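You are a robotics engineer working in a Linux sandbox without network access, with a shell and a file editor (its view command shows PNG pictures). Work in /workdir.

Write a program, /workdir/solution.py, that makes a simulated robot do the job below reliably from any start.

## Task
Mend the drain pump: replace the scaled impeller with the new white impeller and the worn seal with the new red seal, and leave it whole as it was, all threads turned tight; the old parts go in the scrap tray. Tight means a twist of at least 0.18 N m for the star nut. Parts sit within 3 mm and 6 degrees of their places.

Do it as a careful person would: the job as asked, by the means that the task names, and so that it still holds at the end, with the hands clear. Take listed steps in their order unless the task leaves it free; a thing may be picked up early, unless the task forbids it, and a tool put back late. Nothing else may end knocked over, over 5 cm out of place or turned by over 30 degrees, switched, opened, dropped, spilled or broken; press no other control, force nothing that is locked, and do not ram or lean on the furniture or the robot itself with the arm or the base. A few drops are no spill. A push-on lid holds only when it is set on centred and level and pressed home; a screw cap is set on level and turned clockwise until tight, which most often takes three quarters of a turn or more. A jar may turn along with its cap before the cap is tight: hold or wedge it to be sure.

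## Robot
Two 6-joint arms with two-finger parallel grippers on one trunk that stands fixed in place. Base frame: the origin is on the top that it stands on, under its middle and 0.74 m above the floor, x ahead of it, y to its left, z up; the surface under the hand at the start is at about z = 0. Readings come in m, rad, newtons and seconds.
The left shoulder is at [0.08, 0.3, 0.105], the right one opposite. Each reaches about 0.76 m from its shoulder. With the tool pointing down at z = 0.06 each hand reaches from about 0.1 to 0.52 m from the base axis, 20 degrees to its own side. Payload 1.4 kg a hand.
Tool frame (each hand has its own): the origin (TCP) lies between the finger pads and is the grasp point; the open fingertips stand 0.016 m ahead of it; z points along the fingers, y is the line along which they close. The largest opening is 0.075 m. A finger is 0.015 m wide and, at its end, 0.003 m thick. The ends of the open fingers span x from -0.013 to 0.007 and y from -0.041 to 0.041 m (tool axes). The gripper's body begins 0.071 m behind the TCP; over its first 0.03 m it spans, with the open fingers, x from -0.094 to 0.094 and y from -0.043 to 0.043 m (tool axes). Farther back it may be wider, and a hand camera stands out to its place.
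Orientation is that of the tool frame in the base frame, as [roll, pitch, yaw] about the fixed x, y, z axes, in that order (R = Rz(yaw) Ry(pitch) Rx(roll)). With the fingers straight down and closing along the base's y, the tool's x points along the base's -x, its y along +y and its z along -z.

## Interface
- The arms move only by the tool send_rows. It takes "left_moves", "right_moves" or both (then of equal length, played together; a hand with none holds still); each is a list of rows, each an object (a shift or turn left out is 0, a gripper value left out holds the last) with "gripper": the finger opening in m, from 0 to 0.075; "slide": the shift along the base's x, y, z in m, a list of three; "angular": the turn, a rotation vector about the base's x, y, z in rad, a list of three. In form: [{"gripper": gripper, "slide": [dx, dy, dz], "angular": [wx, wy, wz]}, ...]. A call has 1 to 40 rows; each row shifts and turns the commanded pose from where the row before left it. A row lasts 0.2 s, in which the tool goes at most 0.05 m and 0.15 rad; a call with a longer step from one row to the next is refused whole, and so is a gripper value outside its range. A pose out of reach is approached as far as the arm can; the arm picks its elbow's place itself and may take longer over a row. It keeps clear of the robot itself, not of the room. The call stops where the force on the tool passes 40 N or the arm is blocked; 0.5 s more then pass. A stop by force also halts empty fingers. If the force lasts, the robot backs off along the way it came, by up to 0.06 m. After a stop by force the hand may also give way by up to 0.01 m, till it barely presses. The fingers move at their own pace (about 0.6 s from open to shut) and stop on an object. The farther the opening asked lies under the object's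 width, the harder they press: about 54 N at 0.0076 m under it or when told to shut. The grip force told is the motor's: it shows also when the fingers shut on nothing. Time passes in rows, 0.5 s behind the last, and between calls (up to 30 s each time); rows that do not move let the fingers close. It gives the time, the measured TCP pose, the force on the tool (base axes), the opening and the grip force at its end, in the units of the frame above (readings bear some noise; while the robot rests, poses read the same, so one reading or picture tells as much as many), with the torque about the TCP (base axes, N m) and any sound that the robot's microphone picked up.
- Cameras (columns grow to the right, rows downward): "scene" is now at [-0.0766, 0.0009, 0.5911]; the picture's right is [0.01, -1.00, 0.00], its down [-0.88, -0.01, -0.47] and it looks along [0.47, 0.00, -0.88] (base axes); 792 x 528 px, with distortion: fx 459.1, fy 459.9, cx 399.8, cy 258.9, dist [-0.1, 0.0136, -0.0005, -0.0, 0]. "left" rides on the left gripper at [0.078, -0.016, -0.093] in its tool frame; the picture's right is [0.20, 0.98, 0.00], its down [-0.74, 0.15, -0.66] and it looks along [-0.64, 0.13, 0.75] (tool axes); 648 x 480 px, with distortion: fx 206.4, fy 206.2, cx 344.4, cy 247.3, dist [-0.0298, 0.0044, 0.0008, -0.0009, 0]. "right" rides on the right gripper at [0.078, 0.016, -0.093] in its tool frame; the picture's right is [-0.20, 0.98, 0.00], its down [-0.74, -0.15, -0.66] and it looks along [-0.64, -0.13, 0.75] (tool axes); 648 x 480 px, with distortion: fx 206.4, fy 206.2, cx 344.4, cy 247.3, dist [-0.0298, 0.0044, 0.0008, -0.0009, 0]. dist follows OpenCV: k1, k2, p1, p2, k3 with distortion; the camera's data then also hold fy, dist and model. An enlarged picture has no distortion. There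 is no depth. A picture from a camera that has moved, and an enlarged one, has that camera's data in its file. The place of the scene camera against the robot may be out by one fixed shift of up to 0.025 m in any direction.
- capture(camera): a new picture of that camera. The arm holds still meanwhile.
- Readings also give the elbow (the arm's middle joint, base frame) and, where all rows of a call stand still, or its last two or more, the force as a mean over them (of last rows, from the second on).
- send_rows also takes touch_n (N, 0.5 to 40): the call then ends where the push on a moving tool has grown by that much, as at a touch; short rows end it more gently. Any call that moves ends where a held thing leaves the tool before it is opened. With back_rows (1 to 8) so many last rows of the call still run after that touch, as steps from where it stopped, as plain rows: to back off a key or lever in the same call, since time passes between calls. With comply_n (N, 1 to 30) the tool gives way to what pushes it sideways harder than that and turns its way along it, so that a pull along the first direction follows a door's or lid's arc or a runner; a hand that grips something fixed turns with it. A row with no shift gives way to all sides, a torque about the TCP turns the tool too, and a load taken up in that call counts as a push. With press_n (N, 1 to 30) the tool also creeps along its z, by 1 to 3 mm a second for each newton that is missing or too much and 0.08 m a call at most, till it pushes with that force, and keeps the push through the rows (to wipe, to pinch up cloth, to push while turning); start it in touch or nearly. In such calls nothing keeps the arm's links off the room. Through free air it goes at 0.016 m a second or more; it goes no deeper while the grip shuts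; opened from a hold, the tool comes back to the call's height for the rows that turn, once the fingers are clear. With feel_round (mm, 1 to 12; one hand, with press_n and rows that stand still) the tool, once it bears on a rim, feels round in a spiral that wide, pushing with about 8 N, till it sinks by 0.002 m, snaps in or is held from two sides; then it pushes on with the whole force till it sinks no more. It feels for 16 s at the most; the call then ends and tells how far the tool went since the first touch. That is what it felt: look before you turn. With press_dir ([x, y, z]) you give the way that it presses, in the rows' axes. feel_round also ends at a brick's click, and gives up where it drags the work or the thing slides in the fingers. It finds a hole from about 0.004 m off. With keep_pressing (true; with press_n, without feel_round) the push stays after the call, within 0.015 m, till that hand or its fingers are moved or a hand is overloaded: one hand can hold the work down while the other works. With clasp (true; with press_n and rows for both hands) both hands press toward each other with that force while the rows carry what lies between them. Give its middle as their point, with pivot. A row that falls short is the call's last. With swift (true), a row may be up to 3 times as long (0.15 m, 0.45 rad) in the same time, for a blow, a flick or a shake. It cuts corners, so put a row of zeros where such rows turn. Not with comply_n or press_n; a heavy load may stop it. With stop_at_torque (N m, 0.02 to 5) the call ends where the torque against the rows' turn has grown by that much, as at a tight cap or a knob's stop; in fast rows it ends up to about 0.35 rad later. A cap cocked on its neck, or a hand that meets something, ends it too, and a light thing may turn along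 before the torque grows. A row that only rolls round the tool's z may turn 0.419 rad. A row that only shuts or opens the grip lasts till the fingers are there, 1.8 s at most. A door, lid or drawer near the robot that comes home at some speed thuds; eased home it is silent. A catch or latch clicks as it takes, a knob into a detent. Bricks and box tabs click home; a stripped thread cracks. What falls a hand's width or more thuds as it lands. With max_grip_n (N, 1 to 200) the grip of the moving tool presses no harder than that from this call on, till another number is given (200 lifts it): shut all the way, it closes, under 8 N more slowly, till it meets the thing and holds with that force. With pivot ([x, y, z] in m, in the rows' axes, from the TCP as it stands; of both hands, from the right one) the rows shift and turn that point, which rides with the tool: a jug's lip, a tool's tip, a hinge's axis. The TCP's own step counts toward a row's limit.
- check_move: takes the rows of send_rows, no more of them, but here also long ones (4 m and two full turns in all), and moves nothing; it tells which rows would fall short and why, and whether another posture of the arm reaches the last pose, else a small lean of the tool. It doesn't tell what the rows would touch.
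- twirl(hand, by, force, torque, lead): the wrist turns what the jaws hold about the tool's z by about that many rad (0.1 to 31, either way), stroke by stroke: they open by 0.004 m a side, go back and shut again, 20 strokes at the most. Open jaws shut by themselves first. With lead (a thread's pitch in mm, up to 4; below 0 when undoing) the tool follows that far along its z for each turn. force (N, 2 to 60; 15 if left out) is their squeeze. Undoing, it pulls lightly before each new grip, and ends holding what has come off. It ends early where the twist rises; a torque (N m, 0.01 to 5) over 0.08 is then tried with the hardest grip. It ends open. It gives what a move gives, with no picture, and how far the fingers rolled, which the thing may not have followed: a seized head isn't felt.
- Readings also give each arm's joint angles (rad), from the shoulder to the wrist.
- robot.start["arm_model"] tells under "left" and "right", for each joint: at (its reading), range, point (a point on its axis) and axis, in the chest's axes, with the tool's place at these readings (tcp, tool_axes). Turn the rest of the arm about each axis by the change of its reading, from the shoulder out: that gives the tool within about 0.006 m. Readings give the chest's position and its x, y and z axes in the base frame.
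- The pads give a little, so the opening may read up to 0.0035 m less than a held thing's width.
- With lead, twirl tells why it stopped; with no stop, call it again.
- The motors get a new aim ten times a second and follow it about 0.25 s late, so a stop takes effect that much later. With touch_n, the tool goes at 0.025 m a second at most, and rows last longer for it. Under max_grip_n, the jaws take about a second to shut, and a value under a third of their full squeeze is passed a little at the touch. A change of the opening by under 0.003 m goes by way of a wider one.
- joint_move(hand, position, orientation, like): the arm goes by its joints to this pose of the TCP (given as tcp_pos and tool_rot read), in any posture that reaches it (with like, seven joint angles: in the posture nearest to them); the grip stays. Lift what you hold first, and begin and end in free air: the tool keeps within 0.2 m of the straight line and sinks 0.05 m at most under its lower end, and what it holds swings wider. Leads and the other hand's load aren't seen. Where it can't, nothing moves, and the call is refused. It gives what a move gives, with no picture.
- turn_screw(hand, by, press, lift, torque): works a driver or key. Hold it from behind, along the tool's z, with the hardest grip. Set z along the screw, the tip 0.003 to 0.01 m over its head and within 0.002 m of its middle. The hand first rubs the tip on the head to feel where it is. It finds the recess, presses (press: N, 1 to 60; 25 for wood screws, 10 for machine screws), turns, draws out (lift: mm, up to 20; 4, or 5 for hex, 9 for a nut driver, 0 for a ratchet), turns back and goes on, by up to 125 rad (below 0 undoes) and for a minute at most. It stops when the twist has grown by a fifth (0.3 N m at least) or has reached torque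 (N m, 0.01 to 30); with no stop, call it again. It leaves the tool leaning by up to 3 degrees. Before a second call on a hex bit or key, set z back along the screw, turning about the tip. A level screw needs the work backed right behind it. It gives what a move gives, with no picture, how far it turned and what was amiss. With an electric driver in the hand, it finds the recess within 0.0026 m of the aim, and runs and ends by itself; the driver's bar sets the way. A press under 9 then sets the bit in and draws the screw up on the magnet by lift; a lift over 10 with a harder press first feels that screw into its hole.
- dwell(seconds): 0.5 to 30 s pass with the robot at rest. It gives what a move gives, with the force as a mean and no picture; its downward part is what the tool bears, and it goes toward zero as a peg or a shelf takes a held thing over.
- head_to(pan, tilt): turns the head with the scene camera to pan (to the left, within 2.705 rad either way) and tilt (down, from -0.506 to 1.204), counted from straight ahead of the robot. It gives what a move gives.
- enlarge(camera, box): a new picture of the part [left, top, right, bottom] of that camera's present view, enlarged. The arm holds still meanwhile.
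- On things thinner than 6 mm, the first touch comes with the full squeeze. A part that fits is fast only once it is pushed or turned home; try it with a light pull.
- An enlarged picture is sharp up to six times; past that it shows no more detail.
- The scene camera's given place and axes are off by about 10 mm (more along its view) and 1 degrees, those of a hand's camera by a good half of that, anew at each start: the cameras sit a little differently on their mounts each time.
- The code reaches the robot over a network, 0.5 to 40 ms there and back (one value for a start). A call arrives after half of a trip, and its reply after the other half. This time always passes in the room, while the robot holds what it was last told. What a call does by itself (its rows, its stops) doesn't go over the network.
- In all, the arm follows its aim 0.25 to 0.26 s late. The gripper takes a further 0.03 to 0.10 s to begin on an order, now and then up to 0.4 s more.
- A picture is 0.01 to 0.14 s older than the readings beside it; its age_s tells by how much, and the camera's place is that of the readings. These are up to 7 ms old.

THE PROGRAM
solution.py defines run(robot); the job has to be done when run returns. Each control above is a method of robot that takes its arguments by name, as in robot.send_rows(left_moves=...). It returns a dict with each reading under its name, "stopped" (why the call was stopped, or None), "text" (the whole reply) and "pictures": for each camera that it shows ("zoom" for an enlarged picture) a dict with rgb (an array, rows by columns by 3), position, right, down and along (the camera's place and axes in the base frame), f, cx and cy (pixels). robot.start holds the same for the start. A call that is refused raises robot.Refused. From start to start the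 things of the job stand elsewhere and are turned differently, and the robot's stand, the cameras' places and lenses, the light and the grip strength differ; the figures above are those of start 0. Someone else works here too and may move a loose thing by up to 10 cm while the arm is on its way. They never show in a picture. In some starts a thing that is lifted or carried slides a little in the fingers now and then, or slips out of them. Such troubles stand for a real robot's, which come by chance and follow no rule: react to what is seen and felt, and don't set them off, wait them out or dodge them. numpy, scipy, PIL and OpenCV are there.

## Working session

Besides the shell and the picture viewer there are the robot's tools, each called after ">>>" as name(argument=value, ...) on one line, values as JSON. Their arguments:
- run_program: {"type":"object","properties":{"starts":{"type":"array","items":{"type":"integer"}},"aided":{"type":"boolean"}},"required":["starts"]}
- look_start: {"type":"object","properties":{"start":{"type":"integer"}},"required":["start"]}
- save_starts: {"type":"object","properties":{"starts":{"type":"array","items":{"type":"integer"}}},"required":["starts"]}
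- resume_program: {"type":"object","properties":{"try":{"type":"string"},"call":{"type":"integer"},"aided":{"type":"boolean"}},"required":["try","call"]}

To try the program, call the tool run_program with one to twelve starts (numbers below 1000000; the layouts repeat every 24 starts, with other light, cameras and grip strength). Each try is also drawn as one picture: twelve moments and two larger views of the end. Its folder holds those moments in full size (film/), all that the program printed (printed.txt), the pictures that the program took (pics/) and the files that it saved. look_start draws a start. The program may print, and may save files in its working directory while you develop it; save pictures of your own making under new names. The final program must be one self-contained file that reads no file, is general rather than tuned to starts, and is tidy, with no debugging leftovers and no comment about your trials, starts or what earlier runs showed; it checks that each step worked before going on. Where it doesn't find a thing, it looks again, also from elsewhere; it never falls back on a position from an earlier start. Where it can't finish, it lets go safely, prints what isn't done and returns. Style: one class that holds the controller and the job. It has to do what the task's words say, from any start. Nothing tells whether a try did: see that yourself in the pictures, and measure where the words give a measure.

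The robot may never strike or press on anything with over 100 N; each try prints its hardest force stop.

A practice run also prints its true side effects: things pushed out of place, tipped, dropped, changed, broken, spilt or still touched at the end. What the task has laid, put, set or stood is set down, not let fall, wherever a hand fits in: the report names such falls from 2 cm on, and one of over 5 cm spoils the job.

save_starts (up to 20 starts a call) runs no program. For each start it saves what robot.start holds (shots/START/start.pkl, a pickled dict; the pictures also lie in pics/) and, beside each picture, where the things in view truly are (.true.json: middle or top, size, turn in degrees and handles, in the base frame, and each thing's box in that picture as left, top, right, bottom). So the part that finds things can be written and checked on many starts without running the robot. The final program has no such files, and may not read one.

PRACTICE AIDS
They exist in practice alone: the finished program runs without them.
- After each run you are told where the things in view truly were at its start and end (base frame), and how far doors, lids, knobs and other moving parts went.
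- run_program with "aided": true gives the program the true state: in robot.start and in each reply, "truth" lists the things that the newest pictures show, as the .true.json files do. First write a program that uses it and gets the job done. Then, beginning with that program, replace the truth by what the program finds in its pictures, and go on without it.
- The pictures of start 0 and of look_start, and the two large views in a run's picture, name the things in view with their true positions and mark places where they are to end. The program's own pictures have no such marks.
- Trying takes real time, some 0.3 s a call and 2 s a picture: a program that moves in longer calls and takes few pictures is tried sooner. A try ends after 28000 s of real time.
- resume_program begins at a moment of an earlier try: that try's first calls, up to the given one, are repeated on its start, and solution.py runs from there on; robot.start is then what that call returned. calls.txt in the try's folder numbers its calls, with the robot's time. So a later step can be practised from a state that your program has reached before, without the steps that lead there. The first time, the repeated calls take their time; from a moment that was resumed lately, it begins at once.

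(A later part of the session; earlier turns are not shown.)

```bash
cd /workdir; cat src/c_vision.py src/d_arm.py
```

```text
# ---------------------------------------------------------------- fitting shapes to pictures

def view_of(picture):
    """An undistorted picture with its camera's data."""
    rgb = picture["rgb"].astype(np.float32)
    axes = squared_up(np.column_stack([picture["right"], picture["down"], picture["along"]]))
    return dict(rgb=rgb, f=float(picture["f"]), centre=np.array([picture["cx"], picture["cy"]], float),
                size=np.array(rgb.shape[1::-1]), camera=pose(np.array(picture["position"]) * 1e3, axes), slopes={})


def project(view, points):
    return points[..., :2] / np.maximum(points[..., 2:], 1.0) * view["f"] + view["centre"]


def sample(image, pixels):
    rows = pixels.reshape(len(pixels), -1, 2).astype(np.float32)
    return cv2.remap(image, rows, None, cv2.INTER_LINEAR).reshape(*pixels.shape[:-1], -1)


def edge_strength(view, pixels, normals, blur):
    """The picture's slope across and along each edge, at a row of pixels for each edge point."""
    if blur not in view["slopes"]:
        smooth = cv2.GaussianBlur(np.sqrt(view["rgb"] + 4) * 16, (0, 0), blur)
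        view["slopes"][blur] = [cv2.Sobel(smooth, cv2.CV_32F, *order) / 8 for order in ((1, 0), (0, 1))]
    gx, gy = (sample(slope, pixels) for slope in view["slopes"][blur])
    nx, ny = normals.T[:, :, None, None].astype(np.float32)
    return np.linalg.norm(gx * nx + gy * ny, axis=-1), np.linalg.norm(gy * nx - gx * ny, axis=-1)


def visible_edges(view, thing, placed, others):
    """placed takes the thing into the camera's frame; others are (solids, placed) that may hide it."""
    eye = inverse(placed)[:3, 3]
    edges = edges_from(thing, eye)
    points = apply(placed, edges[:, :3])
    pixels = project(view, points)
    seen = (points[:, 2] > 20) & ((pixels > 3) & (pixels < view["size"] - 4)).all(1)
    seen &= ~hidden(edges[:, :3], eye, thing["solids"], 0.25)
    for solids, other in others:
        back = inverse(other)
        seen &= ~hidden(apply(back, points), back[:3, 3], solids, -0.7)
    return edges[seen]


def drawn(view, edges, placed):
    pixels = project(view, apply(placed, edges[:, :3]))
    along = unit(project(view, apply(placed, edges[:, :3] + 0.1 * edges[:, 3:])) - pixels)
    return pixels, np.c_[-along[:, 1], along[:, 0]]


def nearest_edges(view, pixels, normals, reach):
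    """How far along its normal each point finds an edge in the picture, and how surely."""
    blur = 1.0 if reach < 5 else 1.5
    steps = np.arange(-reach - 1, reach + 1.1, 0.5)
    across, along = edge_strength(view, pixels[:, None] + steps[:, None] * normals[:, None], normals, blur)
    middle = across[:, 1:-1]
    peak = (middle >= across[:, :-2]) & (middle > across[:, 2:]) & (middle > 1.5 / blur) & (middle > 2 * along[:, 1:-1])
    merit = np.where(peak, np.sqrt(middle) * np.exp(-1.5 * (steps[1:-1] / reach) ** 2), 0)
    best, found = merit.argmax(1) + 1, merit.max(1) > 0
    before, top, after = (across[np.arange(len(best)), best + k] for k in (-1, 0, 1))
    offset = steps[best] + 0.25 * (before - after) / np.minimum(before - 2 * top + after, -1e-6)
    return np.where(found, offset, 0), np.where(found, top * blur / (top * blur + 4), 0)


def refine(view, thing, placed, others, spread, expected=None, reaches=(8, 6, 4, 3, 2, 2)):
    """Pull a shape onto the picture's edges; gives its pose, the share of edges met and the fit's covariance."""
    expected = placed if expected is None else expected
    prior = np.diag(1 / np.square(spread))
    for reach in reaches:
        edges = visible_edges(view, thing, placed, others)
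        if len(edges) < 20:
            return placed, 0.0, np.linalg.inv(prior)
        pixels, normals = drawn(view, edges, placed)
        offset, sureness = nearest_edges(view, pixels, normals, reach)
        targets = pixels + normals * offset[:, None]
        for _ in range(3):
            points = apply(placed, edges[:, :3])
            miss = ((targets - project(view, points)) * normals).sum(1)
            pull = np.c_[normals, -(normals * points[:, :2]).sum(1) / points[:, 2]] @ placed[:3, :3]
            pull *= view["f"] / points[:, 2:]
            jacobian = np.c_[pull, np.cross(edges[:, :3], pull)]
            weighted = jacobian.T * sureness / (1 + (miss / (0.3 * reach)) ** 2) ** 2
            covariance = np.linalg.inv(weighted @ jacobian + prior)
            placed = placed @ twist(covariance @ (weighted @ miss - prior @ twist_of(inverse(expected) @ placed)))
    return placed, float(np.mean((sureness > 0) & (np.abs(miss) < 1.2))), covariance


def edge_support(view, pixels, normals, blur):
    across, along = edge_strength(view, pixels, normals, blur)
    clean = np.maximum(across - 1.5 * along, 0)
    return (clean / (clean + 2)).mean(0)


def slide(view, thing, guesses, others, span, keep):
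    """Slide each guessed pose up to span pixels over the picture; gives the best few."""
    steps = np.arange(-span, span + 0.1, max(2, span / 16))
    shifts = np.stack(np.meshgrid(steps, steps), -1).reshape(-1, 2)
    found = []
    for placed in guesses:
        edges = visible_edges(view, thing, placed, others)
        if len(edges) >= 20:
            edges = edges[::len(edges) // 150 + 1]
            pixels, normals = drawn(view, edges, placed)
            support = edge_support(view, pixels[:, None] + shifts, normals, 2.5)
            middle = apply(placed, edges[:, :3]).mean(0)
            ray = unit(np.r_[(project(view, middle) + shifts[support.argmax()] - view["centre"]) / view["f"], 1])
            found.append((support.max(), pose(rotation=turn(np.cross(unit(middle), ray))) @ placed))
    return [placed for _, placed in sorted(found, key=lambda item: -item[0])[:keep]]


def best_turn(view, thing, placed, others, within):
    """Turn a thing about its own axis to where the picture shows what stands out from its round body."""
    def support(turned):
        edges = visible_edges(view, thing, turned, others)
        edges = edges[np.linalg.norm(edges[:, :2], axis=1) > 30]
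        if len(edges) == 0:
            return 0.0
        pixels, normals = drawn(view, edges, turned)
        return (edge_support(view, pixels[:, None], normals, 2.5)[0] - 0.15) * len(edges)

    return max((placed @ upright((0, 0, 0), yaw) for yaw in np.arange(-within, within, 0.015)), key=support)


def best_fit(view, thing, guesses, others, spread, expected=None):
    fits = [refine(view, thing, placed, others, spread, expected) for placed in guesses]
    return max(fits, key=lambda fit: fit[1], default=(expected, 0.0, None))


def tints(rgb):
    red, green, blue = np.log(cv2.GaussianBlur(rgb.astype(np.float32), (0, 0), 0.8) + 3).transpose(2, 0, 1)
    return np.dstack([blue - red, green - (red + blue) / 2, (red + green + blue) / 3])


def table_tint(rgb):
    """The tint of the blue table top, which fills much of a picture; other colours are judged against it."""
    pixels = tints(rgb).reshape(-1, 3)
    bluish = pixels[(pixels[:, 0] > 0.1) & (np.abs(pixels[:, 1]) < 0.1) & (pixels[:, 2] > 4)]
    return np.median(bluish[np.abs(bluish[:, 0] - np.percentile(bluish[:, 0], 85)) < 0.08], axis=0)


def colour_map(view, colour):
    """How well each pixel matches a colour, from 0 to 1."""
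    tint, (low, high) = tints(view["rgb"]) - view["table"], np.array(COLOURS[colour], np.float32).T
    return (np.minimum(tint - low, high - tint) / (0.1, 0.04, 0.16) + 0.5).clip(0, 1).min(-1).astype(np.float32)


def colour_at(view, matches, points):
    return sample(matches, project(view, apply(inverse(view["camera"]), points)))[..., 0]


def colour_spots(view, thing, level, middle, half, keep):
    """The upright poses within half of middle at which the picture's colours agree best with a thing."""
    matches, step = colour_map(view, thing["colour"]), 2.0
    size = np.abs(thing["gaps"][:, :2]).max() * 1.5 // step + 1
    xs, ys = (middle[k] + step * np.arange(-size - half[k] // step, size + half[k] // step + 1) for k in (0, 1))
    flat = np.stack(np.meshgrid(xs, ys, [level + np.median(thing["marks"][:, 2])], indexing="ij"), -1)[:, :, 0]
    above = cv2.GaussianBlur(colour_at(view, matches, flat), (0, 0), 0.8)
    yaws = np.arange(0, thing["period"], 0.1) if thing["period"] > 2 else np.zeros(1)
    scores = []
    for yaw in yaws:
        kernel = np.zeros((int(2 * size + 1),) * 2, np.float32)
        for points, weight in ((thing["marks"], 1), (thing["gaps"], -1)):
            np.add.at(kernel, tuple(np.rint(spun(points, [yaw])[:, :2] / step + size).astype(int).T), weight / len(points))
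        scores.append(cv2.matchTemplate(above, kernel, cv2.TM_CCORR))
    scores, spots = np.array(scores), []
    for _ in range(keep):
        k, i, j = np.unravel_index(scores.argmax(), scores.shape)
        spots.append((scores[k, i, j], upright((xs[i + int(size)], ys[j + int(size)], level), yaws[k])))
        alike = np.abs(wrapped(yaws - yaws[k], max(thing["period"], 1))) < 0.6
        scores[alike, max(0, i - 7):i + 8, max(0, j - 7):j + 8] = -1
    return spots


# ---------------------------------------------------------------- arm kinematics

JOINTS = [0, 1, 3, 4, 5, 6]
DOWN = np.diag([-1.0, 1.0, -1.0])
PINCH = 11.0


def arm_from(start, hand):
    model, chest = start["arm_model"][hand], np.array(start["chest position"])
    return dict(at=np.array(model["at"])[JOINTS], range=np.array(model["range"])[JOINTS],
                points=(np.array(model["point"])[JOINTS] + chest) * 1e3, axes=unit(np.array(model["axis"])[JOINTS]),
                tool=pose((np.array(model["tcp"]) + chest) * 1e3, squared_up(np.array(model["tool_axes"]).T)))


def forward(arm, joints):
    """The tool's pose, with a point on each joint's axis and its direction."""
    rotation, shift, points, axes = np.eye(3), np.zeros(3), [], []
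    for point, axis, angle in zip(arm["points"], arm["axes"], joints - arm["at"]):
        points.append(rotation @ point + shift)
        axes.append(rotation @ axis)
        rotation = rotation @ turn(axis * angle)
        shift = points[-1] - rotation @ point
    return pose(shift, rotation) @ arm["tool"], np.array(points), np.array(axes)


def bearing(arm, position):
    x, y = position[:2] - arm["points"][0, :2]
    return np.arctan2(y, x)


def wrist_of(arm, tool):
    """The tool's lean (a level rotation vector) and roll, seen from the arm's own plane."""
    rotation = turn([0, 0, -bearing(arm, tool[:3, 3])]) @ tool[:3, :3] @ DOWN
    roll = yaw_of(rotation)
    return np.r_[turn_of(rotation @ turn([0, 0, -roll]))[:2], roll]


def tool_at(arm, position, wrist):
    return pose(position, turn([0, 0, bearing(arm, position)]) @ turn([*wrist[:2], 0]) @ turn([0, 0, wrist[2]]) @ DOWN)


def joints_for(arm, tool):
    """Joint angles for a pose, limits aside, and the least room left to any limit."""
    joints = np.array([-bearing(arm, tool[:3, 3]), 0.1, 1.7, 1.3, np.pi / 2, wrist_of(arm, tool)[2]])
    weights = np.array([1, 1, 1, 200, 200, 200])
    for _ in range(25):
        reached, points, axes = forward(arm, joints)
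        miss = np.r_[tool[:3, 3] - reached[:3, 3], turn_of(tool[:3, :3] @ reached[:3, :3].T)] * weights
        if np.abs(miss).max() < 1e-2:
            return joints, np.minimum(joints - arm["range"][:, 0], arm["range"][:, 1] - joints).min()
        jacobian = np.c_[np.cross(axes, reached[:3, 3] - points), axes] * weights
        step = np.linalg.solve(jacobian @ jacobian.T + 10 * np.eye(6), jacobian @ miss)
        joints = joints + step / max(1, np.abs(step).max() / 0.5)
    return joints, -1.0


def between(first, last, length, angle=0.13):
    """Poses from first (left out) to last, no farther apart than length and angle."""
    shift, spin = last[:3, 3] - first[:3, 3], turn_of(last[:3, :3] @ first[:3, :3].T)
    count = int(max(np.linalg.norm(shift) / length, np.linalg.norm(spin) / angle)) + 1
    return [pose(first[:3, 3] + shift * t, turn(spin * t) @ first[:3, :3]) for t in np.arange(1, count + 1) / count]


def grip_pose(part, where, yaw, tilt):
    """The tool on a part that stands at where, tilted about the line between the pads."""
    rotation = turn([0, 0, yaw]) @ turn([0, -tilt, 0]) @ DOWN
    return pose(where[:3, 3] + (0, 0, part["grip"] - PINCH), rotation) @ pose((0, 0, -PINCH))


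def nearest_turn(part, goal, now):
    """The goal, turned as near to the part's present yaw as its symmetry allows."""
    gap = yaw_of(now) - yaw_of(goal)
    return goal @ upright((0, 0, 0), gap - (wrapped(gap, part["period"]) if part["period"] > 2 else 0))
```

```bash
cd /workdir; sed -n 1,480p src/e_job.py
```

```text
# ---------------------------------------------------------------- the job

HANDS = ("left", "right")
TRAVEL_HEIGHT = 185.0
GRIP_FORCE, FIRM_GRIP_FORCE = 25, 50
SNUG, TIGHT = 0.15, 0.35  # N m; a nut counts as tight from 0.18
STROKE = 2.0  # the wrist rolls this far to either side
PITCH = 1.0
CELL = 4.0
MAP_X, MAP_Y = np.arange(-100, 620, CELL), np.arange(-820, 820, CELL)


class PumpRepair:
    """Both arms' controller and the job. LookupError asks for another try at a step, RuntimeError ends the job."""

    def __init__(self, robot):
        self.robot = robot
        self.reading = dict(robot.start)
        self.lenses = {name: {k: v for k, v in picture.items() if k != "rgb"} | {"size": picture["rgb"].shape[1::-1]}
                       for name, picture in robot.start["pictures"].items()}
        self.arms = {hand: arm_from(robot.start, hand) for hand in HANDS}
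        self.command = {hand: self.reckoned(hand) for hand in HANDS}
        # What each arm's own reckoning is off by: six joint angles, then a shift.
        self.error = {hand: np.zeros(9) for hand in HANDS}
        self.doubt = {hand: np.diag([0.03] * 6 + [3.0] * 3) ** 2 for hand in HANDS}
        self.eye = {}
        self.table = {}
        self.scene_fix = np.eye(4)
        self.pump = None
        self.where = {}
        self.fitted = NUTS + ["clamp ring", "housing", "worn seal", "scaled impeller"]
        self.free = np.zeros((len(MAP_X), len(MAP_Y)), bool)
        self.tall = None
        self.hand = self.main = None
        self.held = self.grasp = self.dropped = None

    # ------------------------------------------------------------ moving

    def reckoned(self, hand):
        rotation = Rotation.from_euler("xyz", self.reading[hand + "_tool_rot"]).as_matrix()
        return pose(np.array(self.reading[hand + "_tcp_pos"]) * 1e3, rotation)

    def to_true(self, hand, reckoned):
        arm, error = self.arms[hand], self.error[hand]
        return pose(error[6:]) @ forward(arm, joints_for(arm, reckoned)[0] + error[:6])[0]

    def to_reckoned(self, hand, tool):
        arm, error = self.arms[hand], self.error[hand]
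        return forward(arm, joints_for(arm, pose(-error[6:]) @ tool)[0] - error[:6])[0]

    def tool(self):
        return self.to_true(self.hand, self.reckoned(self.hand))

    def aim(self):
        return self.to_true(self.hand, self.command[self.hand])

    def width(self):
        return self.reading[self.hand + "_gripper_width"] * 1e3

    def room(self, hand, tool):
        arm, error = self.arms[hand], self.error[hand]
        joints, room = joints_for(arm, pose(-error[6:]) @ tool)
        joints = joints - error[:6]
        return room if room <= -1 else np.minimum(joints - arm["range"][:, 0], arm["range"][:, 1] - joints).min()

    def rows(self, hand, steps):
        """Rows for steps that are poses, or finger openings."""
        rows, last = [], self.command[hand]
        for step in steps:
            if np.isscalar(step):
                rows.append({"gripper": step / 1e3})
            else:
                step = self.to_reckoned(hand, step)
                rows.append({"slide": ((step[:3, 3] - last[:3, 3]) / 1e3).tolist(),
                             "angular": turn_of(step[:3, :3] @ last[:3, :3].T).tolist()})
                last = step
        return rows, last

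    def play(self, steps, **options):
        """Run the steps; gives the reason if the robot stopped short."""
        hand = self.hand
        for first in range(0, len(steps), 40):
            rows, last = self.rows(hand, steps[first:first + 40])
            reply = self.robot.send_rows(**{hand + "_moves": rows}, **options)
            self.reading.update(reply)
            short = reply["stopped"] or ("out of reach" in reply["text"] or "would meet" in reply["text"]) and "out of reach"
            self.command[hand] = self.reckoned(hand) if short else last
            if short:
                self.note("short", short, reply["text"].split("\n")[-1])  #D
            if self.held and (self.width() < PARTS[self.held][0]["width"] - 7 or "left the tool" in str(short)):
                self.dropped, self.held = self.held, None
                self.where[self.dropped] = self.tool() @ self.grasp
                raise LookupError(f"the {self.dropped} slipped out of the fingers")
            if short:
                return short
        return None

    def move(self, goal, length=8.0):
        stopped = self.play(between(self.aim(), goal, length) + [goal])
        if stopped:
            raise LookupError(f"the {self.hand} arm was stopped: {stopped}")

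    def lag(self):
        """How far the hand stands above its command, as it does when something bears it."""
        return self.tool()[2, 3] - self.aim()[2, 3]

    def lower(self, depth):
        """Go down in short steps until something bears the hand, and leave a light pressure; tells whether it does."""
        heights = [self.tool()[2, 3]]
        for _ in range(int(depth // 3) + 1):
            self.play([raised(self.aim(), -3)])
            heights.append(self.tool()[2, 3])
            if len(heights) > 2 and heights[-3] - heights[-1] < 2 and self.lag() > 4:
                self.play([raised(self.aim(), 3)])
                return True
        return False

    def squeeze(self, name, force=GRIP_FORCE):
        """Close the fingers on a part and make sure that it is between them."""
        self.play([0], max_grip_n=force)
        if abs(self.width() - PARTS[name][0]["width"]) > 3:
            raise LookupError(f"the fingers missed the {name}")

    def release(self, opening):
        self.held = None
        self.play([opening])

    def eased(self, hand, tool):
        """The pose, leaning outward as far as the wrist needs to get there."""
        arm = self.arms[hand]
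        for _ in range(4):
            excess = joints_for(arm, tool)[0][3] - self.error[hand][3] - arm["range"][3, 1] + 0.05
            if excess < 0.005:
                break
            tool = tool_at(arm, tool[:3, 3], wrist_of(arm, tool) - (0, 0.6 * excess + 0.005, 0))
        return tool

    def route(self, hand, start, goal):
        """Straight up, across above everything and round the mast and the arm's foot, then straight down."""
        arm = self.arms[hand]
        tops = [raised(end, max(0, TRAVEL_HEIGHT - end[2, 3])) for end in (start, goal)]
        first, last = (np.r_[top[:3, 3], wrist_of(arm, top)] for top in tops)
        across = []
        for t in np.linspace(0, 1, int(max(np.abs(last - first) / (25, 25, 25, 0.2, 0.2, 0.2))) + 2):
            point = first + t * (last - first)
            for centre, keep in ((np.zeros(2), 150), (arm["points"][0, :2], 210)):
                keep = min(keep, *(np.linalg.norm(end[:2] - centre) + 300 * u for end, u in ((first, t), (last, 1 - t))))
                point[:2] = centre + unit(point[:2] - centre) * max(keep, np.linalg.norm(point[:2] - centre))
            across.append(tool_at(arm, point[:3], point[3:]))
        corners = between(start, tops[0], 22)[:-1] + across + across[-1:] + between(tops[1], goal, 22)
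        corners = [start] + [self.eased(hand, corner) for corner in corners]
        return [step for pair in zip(corners, corners[1:]) for step in between(*pair, 38)]

    def travel(self, goal, opening=None):
        steps = self.route(self.hand, self.aim(), goal)
        if opening is not None:
            steps.insert(int(np.argmax([step[2, 3] > TRAVEL_HEIGHT - 1 for step in steps])) + 1, opening)
        stopped = self.play(steps + steps[-1:] * 2)
        if stopped:
            raise LookupError(f"the {self.hand} arm was stopped: {stopped}")
        self.take_up_slack()

    def take_up_slack(self):
        """In free air, a hand that rests far from its command shows that the command was cut short."""
        gap = twist_of(inverse(self.command[self.hand]) @ self.reckoned(self.hand))
        if np.linalg.norm(gap[:3]) > 8 or np.linalg.norm(gap[3:]) > 0.06:
            self.note("slack", gap)  #D
            self.command[self.hand] = self.reckoned(self.hand)

    def allowed(self, hand, goal):
        """Whether the arm can go to a pose without meeting the robot itself."""
        steps = self.route(hand, self.to_true(hand, self.command[hand]), goal)[::-3][::-1]
        reply = self.robot.check_move(**{hand + "_moves": self.rows(hand, steps[-40:])[0]})
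        self.note("allowed", reply["text"][:150]) if "short" in reply["text"] else None  #D
        return "fall short" not in reply["text"]

    def perch(self, hand, outward, radius=250.0, lean=0.25):
        """A pose above the table, at a bearing that is counted away from the other arm."""
        arm = self.arms[hand]
        angle = outward if hand == "left" else -outward
        position = arm["points"][0, :2] + radius * np.array([np.cos(angle), np.sin(angle)])
        return tool_at(arm, np.r_[position, TRAVEL_HEIGHT], (0, -lean, 0))

    def rest(self):
        self.travel(self.perch(self.hand, 1.0), 75)

    def use(self, hand):
        """Put the arm that worked last aside and get this one ready."""
        if self.hand not in (None, hand):
            self.rest()
        self.hand = hand
        if hand not in self.eye:
            self.calibrate()

    # ------------------------------------------------------------ seeing

    def picture(self, camera, window=None, tag=""):
        window = [0, 0, *self.lenses[camera]["size"]] if window is None else window
        self.robot.tag = tag  #D
        view = view_of(self.robot.enlarge(camera=camera, box=[int(edge) for edge in window])["pictures"]["zoom"])
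        if camera not in self.table:
            self.table[camera] = table_tint(view["rgb"])
        view["table"], view["fingers"] = self.table[camera], []
        if camera == "scene":
            view["camera"] = view["camera"] @ self.scene_fix
        elif camera in self.eye:
            view["camera"] = self.tool() @ inverse(self.eye[camera])
            view["fingers"] = [(finger_solids(self.width()), self.eye[camera])]
        return view

    def close_up(self, camera, points, tag=""):
        """An enlarged picture of the part of a camera's view that holds these points, given in its own frame."""
        lens = self.lenses[camera]
        size, points = np.array(lens["size"]), points[points[:, 2] > 20]
        if len(points) == 0:
            return self.picture(camera, None, tag)
        pixels = (points[:, :2] / points[:, 2:] * lens["f"] + (lens["cx"], lens["cy"])).clip(0, size)
        half = size * np.clip(((np.ptp(pixels, axis=0) + 24) / size).max(), 0.22, 1) / 2
        middle = ((pixels.min(0) + pixels.max(0)) / 2).clip(half, size - half)
        return self.picture(camera, np.r_[middle - half, middle + half], tag)

    def look_at(self, points, tag=""):
        return self.close_up(self.hand, apply(self.eye[self.hand] @ inverse(self.tool()), points), tag)

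    def hiders(self, view, but, camera=None):
        """All that may hide a thing in a picture, as solids with their poses in the camera's frame."""
        into = inverse(view["camera"] if camera is None else camera)
        others = [(PARTS[name][0]["solids"], into @ self.where[name]) for name in self.fitted if name != but]
        if but != "pump":
            others.append((PUMP["solids"], into @ self.pump))
        if self.held not in (None, but) and view["fingers"]:
            others.append((PARTS[self.held][0]["solids"], self.eye[self.hand] @ self.grasp))
        return others + view["fingers"]

    def calibrate(self):
        """Find where the hand's camera truly sits, by the fingers, and how far the arm is off, by the pump."""
        hand, arm = self.hand, self.arms[self.hand]
        toward = bearing(arm, self.pump[:3, 3]) * (1 if hand == "left" else -1)
        for outward in (toward + 0.7, toward + 1.2, 1.0, 0.0):
            self.travel(self.perch(hand, outward, 220, 0.2), 75)
            view = self.picture(hand, [170, 170, 540, 444], "finger")
            fingers, given = finger_shape(hand, self.width()), inverse(view["camera"]) @ self.reckoned(hand)
            edges = visible_edges(view, fingers, given, ())
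            steps = np.arange(-15, 15.1, 1.5)
            shifts = np.stack(np.meshgrid(steps, steps, steps), -1).reshape(-1, 3)
            support = edge_support(view, project(view, apply(given, edges[:, None, :3] + shifts)),
                                   drawn(view, edges, given)[1], 3.0)
            guesses = [given @ pose(shifts[k]) for k in np.argsort(-support)[:5]]
            eye, share, _ = best_fit(view, fingers, guesses, (), [10] * 3 + [0.005] * 3)
            self.note("eye", share, twist_of(inverse(given) @ eye))  #D
            if share > 0.75:
                break
        else:
            raise RuntimeError(f"the {hand} camera does not show its fingers")
        self.eye[hand] = eye
        reach, sightings = np.linalg.norm(self.pump[:2, 3] - arm["points"][0, :2]), 0
        for short, roll in ((30, 0.0), (-20, 0.9), (-20, -0.9), (60, 0.0), (0, 0.0)):
            self.travel(self.perch(hand, toward, max(reach - short, 170), 0.15) @ upright((0, 0, 0), roll))
            view = self.picture(hand, tag="calib")
            if self.sight_pump(view, lost=sightings == 0):
                self.map_table(view)
                sightings += 1
            if sightings == 3:
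                return
        raise RuntimeError(f"the {hand} camera does not find the pump")

    def sight_pump(self, view, lost=False):
        """Place the camera by the pump in its picture, and learn from that how far the arm is off."""
        hand, arm, error = self.hand, self.arms[self.hand], self.error[self.hand]
        placed = inverse(view["camera"]) @ self.pump
        spread, share = [20] * 3 + [0.06] * 3, 0
        for span in (70,) if lost else (0, 30):
            others = self.hiders(view, "pump")
            tries = [(z, a) for z in (-10, 0, 10) for a in np.arange(-3, 4) * 0.04] if lost else [(0, 0)]
            guesses = [placed @ upright((0, 0, z), a) for z, a in tries]
            fit = best_fit(view, PUMP, slide(view, PUMP, guesses, others, span, 6) if span else guesses, others, spread)
            if fit[1] > 0:
                others = self.hiders(view, "pump", self.pump @ inverse(fit[0]))
                seen, share, covariance = refine(view, PUMP, fit[0], others, spread, reaches=(4, 3, 2, 2))
            if share > 0.7:
                break
        if share < 0.6:
            self.note("pump not seen", share)  #D
            return False
        view["camera"] = self.pump @ inverse(seen)
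        self.doubt[hand] += np.diag([0.0015] * 6 + [0.5] * 3) ** 2
        joints, before = joints_for(arm, self.reckoned(hand))[0], error.copy()
        for _ in range(2):
            tool, points, axes = forward(arm, joints + error[:6])
            miss = twist_of(inverse(self.pump) @ view["camera"] @ self.eye[hand] @ inverse(pose(error[6:]) @ tool) @ self.pump)
            self.note("pump q%.2f" % share, "miss", miss * [1, 1, 1, 57, 57, 57]) if _ == 0 else None  #D
            jacobian = np.c_[np.r_[np.cross(axes, self.pump[:3, 3] - points), np.eye(3)] @ self.pump[:3, :3],
                             np.r_[axes, np.zeros((3, 3))] @ self.pump[:3, :3]].T
            noise = covariance + np.diag([0.4] * 3 + [0.002] * 3) ** 2
            gain = self.doubt[hand] @ jacobian.T @ np.linalg.inv(jacobian @ self.doubt[hand] @ jacobian.T + noise)
            error[:] = before + gain @ (miss + jacobian @ (error - before))
        self.doubt[hand] -= gain @ jacobian @ self.doubt[hand]
        return True

    def look_at_pump(self, tag="pump"):
        """A picture of the pump and the fingers, with the camera placed by the pump."""
        points = np.vstack([apply(self.pump, PUMP["curves"][:, :3]), apply(self.tool(), around(32, 0, 8))])
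        for view in (lambda: self.look_at(points, tag), lambda: self.picture(self.hand, tag=tag)):
            view = view()
            if self.sight_pump(view):
                return view
        raise LookupError("the pump is not in sight")

    def sight_part(self, view, name, expected, spread, span=0):
        """Fit a part near its expected pose; gives its pose and the share of its edges that were met."""
        part, others = PARTS[name][0], self.hiders(view, name)
        placed = inverse(view["camera"]) @ expected
        guesses = [placed @ upright((0, 0, 0), a) for a in (np.arange(4) * np.pi / 12 if part is NUT else [0])]
        if span:
            guesses += slide(view, part, [guess @ pose((0, 0, z)) for guess in guesses for z in (-5, 0, 5)], others, span, 4)
        spread = [spread[0]] * 2 + [spread[1]] + [spread[2]] * 2 + [1.0]
        fit = best_fit(view, part, guesses, others, spread, placed)
        if (part is RING or part is HOUSING) and fit[1] > 0.2:
            turned = best_turn(view, part, fit[0], others, part["period"] / 2 if span else 0.3)
            spin = upright((0, 0, 0), yaw_of(inverse(placed) @ turned))
            fit = max(fit, refine(view, part, turned, others, spread, placed @ spin), key=lambda item: item[1])
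        return view["camera"] @ fit[0], fit[1]

    def sight_held(self):
        """Measure how the part sits in the fingers."""
        view = self.close_up(self.hand, apply(self.eye[self.hand] @ self.grasp, self.extent(self.held)), "held")
        tool = self.tool()
        seen, share = self.sight_part(view, self.held, tool @ self.grasp, (1.5, 1.5, 0.015))
        for tilt in (0.0, 0.25, -0.25, 0.5, -0.5):
            if share < 0.7:
                swung = pose((0, 0, PINCH), turn([0, tilt, 0])) @ pose((0, 0, -PINCH))
                fit = self.sight_part(view, self.held, tool @ swung @ self.grasp, (6, 6, 0.15), 40)
                seen, share = fit if fit[1] > share + 0.1 else (seen, share)
        self.note("held q%.2f" % share, "moved", twist_of(inverse(self.grasp) @ inverse(tool) @ seen) * [1, 1, 1, 57, 57, 57])  #D
        if share > 0.5:
            self.grasp = inverse(tool) @ seen

    def held_over_pump(self):
        """Where the held part is, measured against the pump."""
        camera = self.look_at_pump("align")["camera"]
        self.sight_held()
        return camera @ self.eye[self.hand] @ self.grasp

    def sight_standing(self, name):
        """Measure closely a loose part that stands about where it is thought to; tells whether it does."""
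        view = self.look_at(apply(self.where[name], self.extent(name)), "pick")
        seen, share = self.sight_part(view, name, self.where[name], (5, 4, 0.015), 24)
        self.note("standing q%.2f" % share, twist_of(inverse(self.where[name]) @ seen) * [1, 1, 1, 57, 57, 57])  #D
        if share > 0.5:
            self.where[name] = upright(seen[:3, 3], yaw_of(seen))
        return share > 0.5

    def extent(self, name):
        """Points that span a part, with a margin."""
        points = np.vstack([PARTS[name][0]["curves"][:, :3], PARTS[name][0]["rims"][:, :3]])
        return np.vstack([points + shift for shift in around(4, 0, 4)])

    def spot(self, view, name, middle, half):
        """Look for a loose thing by its colours and edges; gives how sure that is, and its pose."""
        part, found = PARTS[name][0], [(0.0, None)]
        levels = (SPARE_BLOCK_HEIGHT, 0.0) if name == "red seal" else (0.0,)
        for colours, where in (item for level in levels for item in colour_spots(view, part, level, middle, half, 4)):
            if colours > 0.35:
                seen, share = self.sight_part(view, name, where, (15, 5, 0.02), 12)
                taken = any(PARTS[other][0] is part and np.linalg.norm(place[:2, 3] - seen[:2, 3]) < 15
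                            for other, place in self.where.items() if other != name)
                if not taken:
                    found.append((colours * share, upright(seen[:3, 3], yaw_of(seen))))
        return max(found, key=lambda item: item[0])

    def map_table(self, view):
        """Mark where a picture shows the bare table."""
        self.free |= colour_at(view, colour_map(view, "table"), patch(MAP_X, MAP_Y, 0).reshape(*self.free.shape, 3)) > 0.5

    def find_pump(self):
        """Place the scene camera by the arms' base plates, then find the pump in its picture."""
        view = self.picture("scene", tag="scene")
        given = inverse(view["camera"])
        guesses = slide(view, STAND, [given @ pose((0, 0, z)) for z in (-25, -12, 0, 12, 25)], (), 40, 3)
        placed, share, _ = best_fit(view, STAND, guesses, (), [20] * 3 + [0.02] * 3)
        self.note("stand", share, twist_of(view["camera"] @ placed))  #D
        view["camera"] = inverse(placed) if share > 0.5 else view["camera"]
        best, dark = (0.0, None), colour_map(view, "dark")
        for _, where in colour_spots(view, PUMP, 0, (200, 0), (250, 600), 8):
            placed = inverse(view["camera"]) @ where
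            others = [(PARTS[name][0]["solids"], placed @ PARTS[name][1]) for name in self.fitted]
            guesses = slide(view, PUMP, [placed @ pose((0, 0, z)) for z in (-20, 0, 20)], others, 8, 1)
            placed, share, _ = best_fit(view, PUMP, guesses, others, (30, 30, 10, 0.015, 0.015, 0.2), placed)
            heads = np.array([apply(view["camera"] @ placed @ PARTS[name][1], NUT["marks"]) for name in NUTS])
            best = max(best, (share * colour_at(view, dark, heads).mean(), placed), key=lambda item: item[0])
        if best[0] < 0.35:
            return None
        seen = view["camera"] @ best[1]
        self.pump = upright((*seen[:2, 3], 0), yaw_of(seen))
        self.note("pump", best[0], twist_of(seen) * [1, 1, 1, 57, 57, 57])  #D
        self.where = {name: self.pump @ PARTS[name][1] for name in self.fitted}
        view["camera"] = self.pump @ inverse(best[1])
        self.scene_fix = self.scene_fix @ given @ view["camera"]
        return view

    def views(self):
        """Pictures of the whole table from one place after another."""
        yield self.picture("scene", tag="scene")
        for hand in (self.hand, *(other for other in HANDS if other != self.hand)):
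            self.use(hand)
            for outward, radius in ((-1.0, 220), (-0.1, 200), (0.9, 200), (-0.6, 330), (-1.7, 200), (1.7, 200)):
                self.travel(self.perch(hand, outward, radius), 75)
                yield self.picture(hand, tag="sweep")

    def search(self, names, views):
        """Find loose things anywhere on the table, taking no more pictures than needed."""
        sure = dict.fromkeys(names, 0.0)
        for view in views:
            self.map_table(view)
            for name in names:
                if sure[name] < 0.55:
                    merit, where = self.spot(view, name, (200, 0), (280, 720))
                    self.note("search", name, merit, None if where is None else where[:3, 3])  #D
                    if merit > max(sure[name], 0.3):
                        sure[name], self.where[name] = merit, where
            if min(sure.values()) >= 0.55:
                return
        for name in names:
            if not sure[name]:
                raise RuntimeError(f"the {name} is nowhere to be seen")

    def survey(self):
        """Find the pump, the spares and the tray, and map the table round them."""
        for attempt, pan in enumerate((None, None, 0.5, -0.5)):
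            if pan is not None:
                self.reading.update(self.robot.head_to(pan=pan, tilt=1.05))
            first = self.find_pump()
            for self.hand in HANDS if attempt == 0 else ():
                self.rest()
            if first is not None:
                break
        else:
            raise RuntimeError("the pump is nowhere to be seen")
        self.hand = None
        views = [first, self.picture("scene", tag="scene")]
        self.main = min(HANDS, key=lambda hand: np.linalg.norm(self.arms[hand]["points"][0] - self.pump[:3, 3]))
        self.use(self.main)
        for outward in (0.0, 0.9):
            self.travel(self.perch(self.main, outward, 200))
            views.append(self.picture(self.main, tag="sweep"))
        for view in views:
            self.map_table(view)
        self.search(["white impeller", "red seal", "scrap tray"], (view for some in (views, self.views()) for view in some))
        self.map_tall_things()

    def map_tall_things(self):
        """Whatever is neither table nor a known low thing counts as tall; keeps signed distances from its border."""
        cells = patch(MAP_X, MAP_Y, 0)[:, :2]
        known = (np.abs(cells[:, 0] - 50) < 70) & (np.abs(np.abs(cells[:, 1]) - 300) < 115)
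        for where, radius in [(pose(), 90), (self.pump, 135), (self.where["scrap tray"], 115),
                              (self.where["red seal"], 45), (self.where["white impeller"], 40)]:
            known |= np.linalg.norm(cells - where[:2, 3], axis=1) < radius
        rest = (~self.free & ~known.reshape(self.free.shape) & (MAP_X > -20)[:, None]).astype(np.uint8)
        tall = cv2.morphologyEx(rest, cv2.MORPH_OPEN, cv2.getStructuringElement(cv2.MORPH_ELLIPSE, (23, 23)))
        self.tall = CELL * (cv2.distanceTransform(1 - tall, cv2.DIST_L2, 5) - cv2.distanceTransform(tall, cv2.DIST_L2, 5))

    # ------------------------------------------------------------ planning

    def on_map(self, grid, points):
        return sample(grid, ((points[..., 1::-1] - (MAP_Y[0], MAP_X[0])) / CELL))[..., 0]

    def merit(self, hand, tool, name, rise):
        """How good a tool pose is for handling a part: in reach up to rise above it, and clear of all else."""
        room = self.room(hand, tool)
        room = min(room, self.room(hand, raised(tool, rise))) if room > 0.05 else room
        if room < 0.05:
            return -np.inf
        points = apply(tool, gripper_points(PARTS[name][0]["opening"]))
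        things = [(PARTS[other][0]["solids"], where) for other, where in self.where.items() if other != name]
        gaps = [distance_to(apply(inverse(where), points), solids) for solids, where in things + [(PUMP["solids"], self.pump)]
                if np.linalg.norm(where[:2, 3] - tool[:2, 3]) < 230]
        outside = self.on_map(self.tall, points)
        gaps += [distance_to(points, STAND_SOLIDS) - 10, np.maximum(outside, (points[:, 2] - 95 + 1.5 * outside) / 1.8)]
        gap = np.min(gaps, axis=0)
        crowding = np.log1p(np.exp((8 - gap.clip(-20)) / 4).sum())
```

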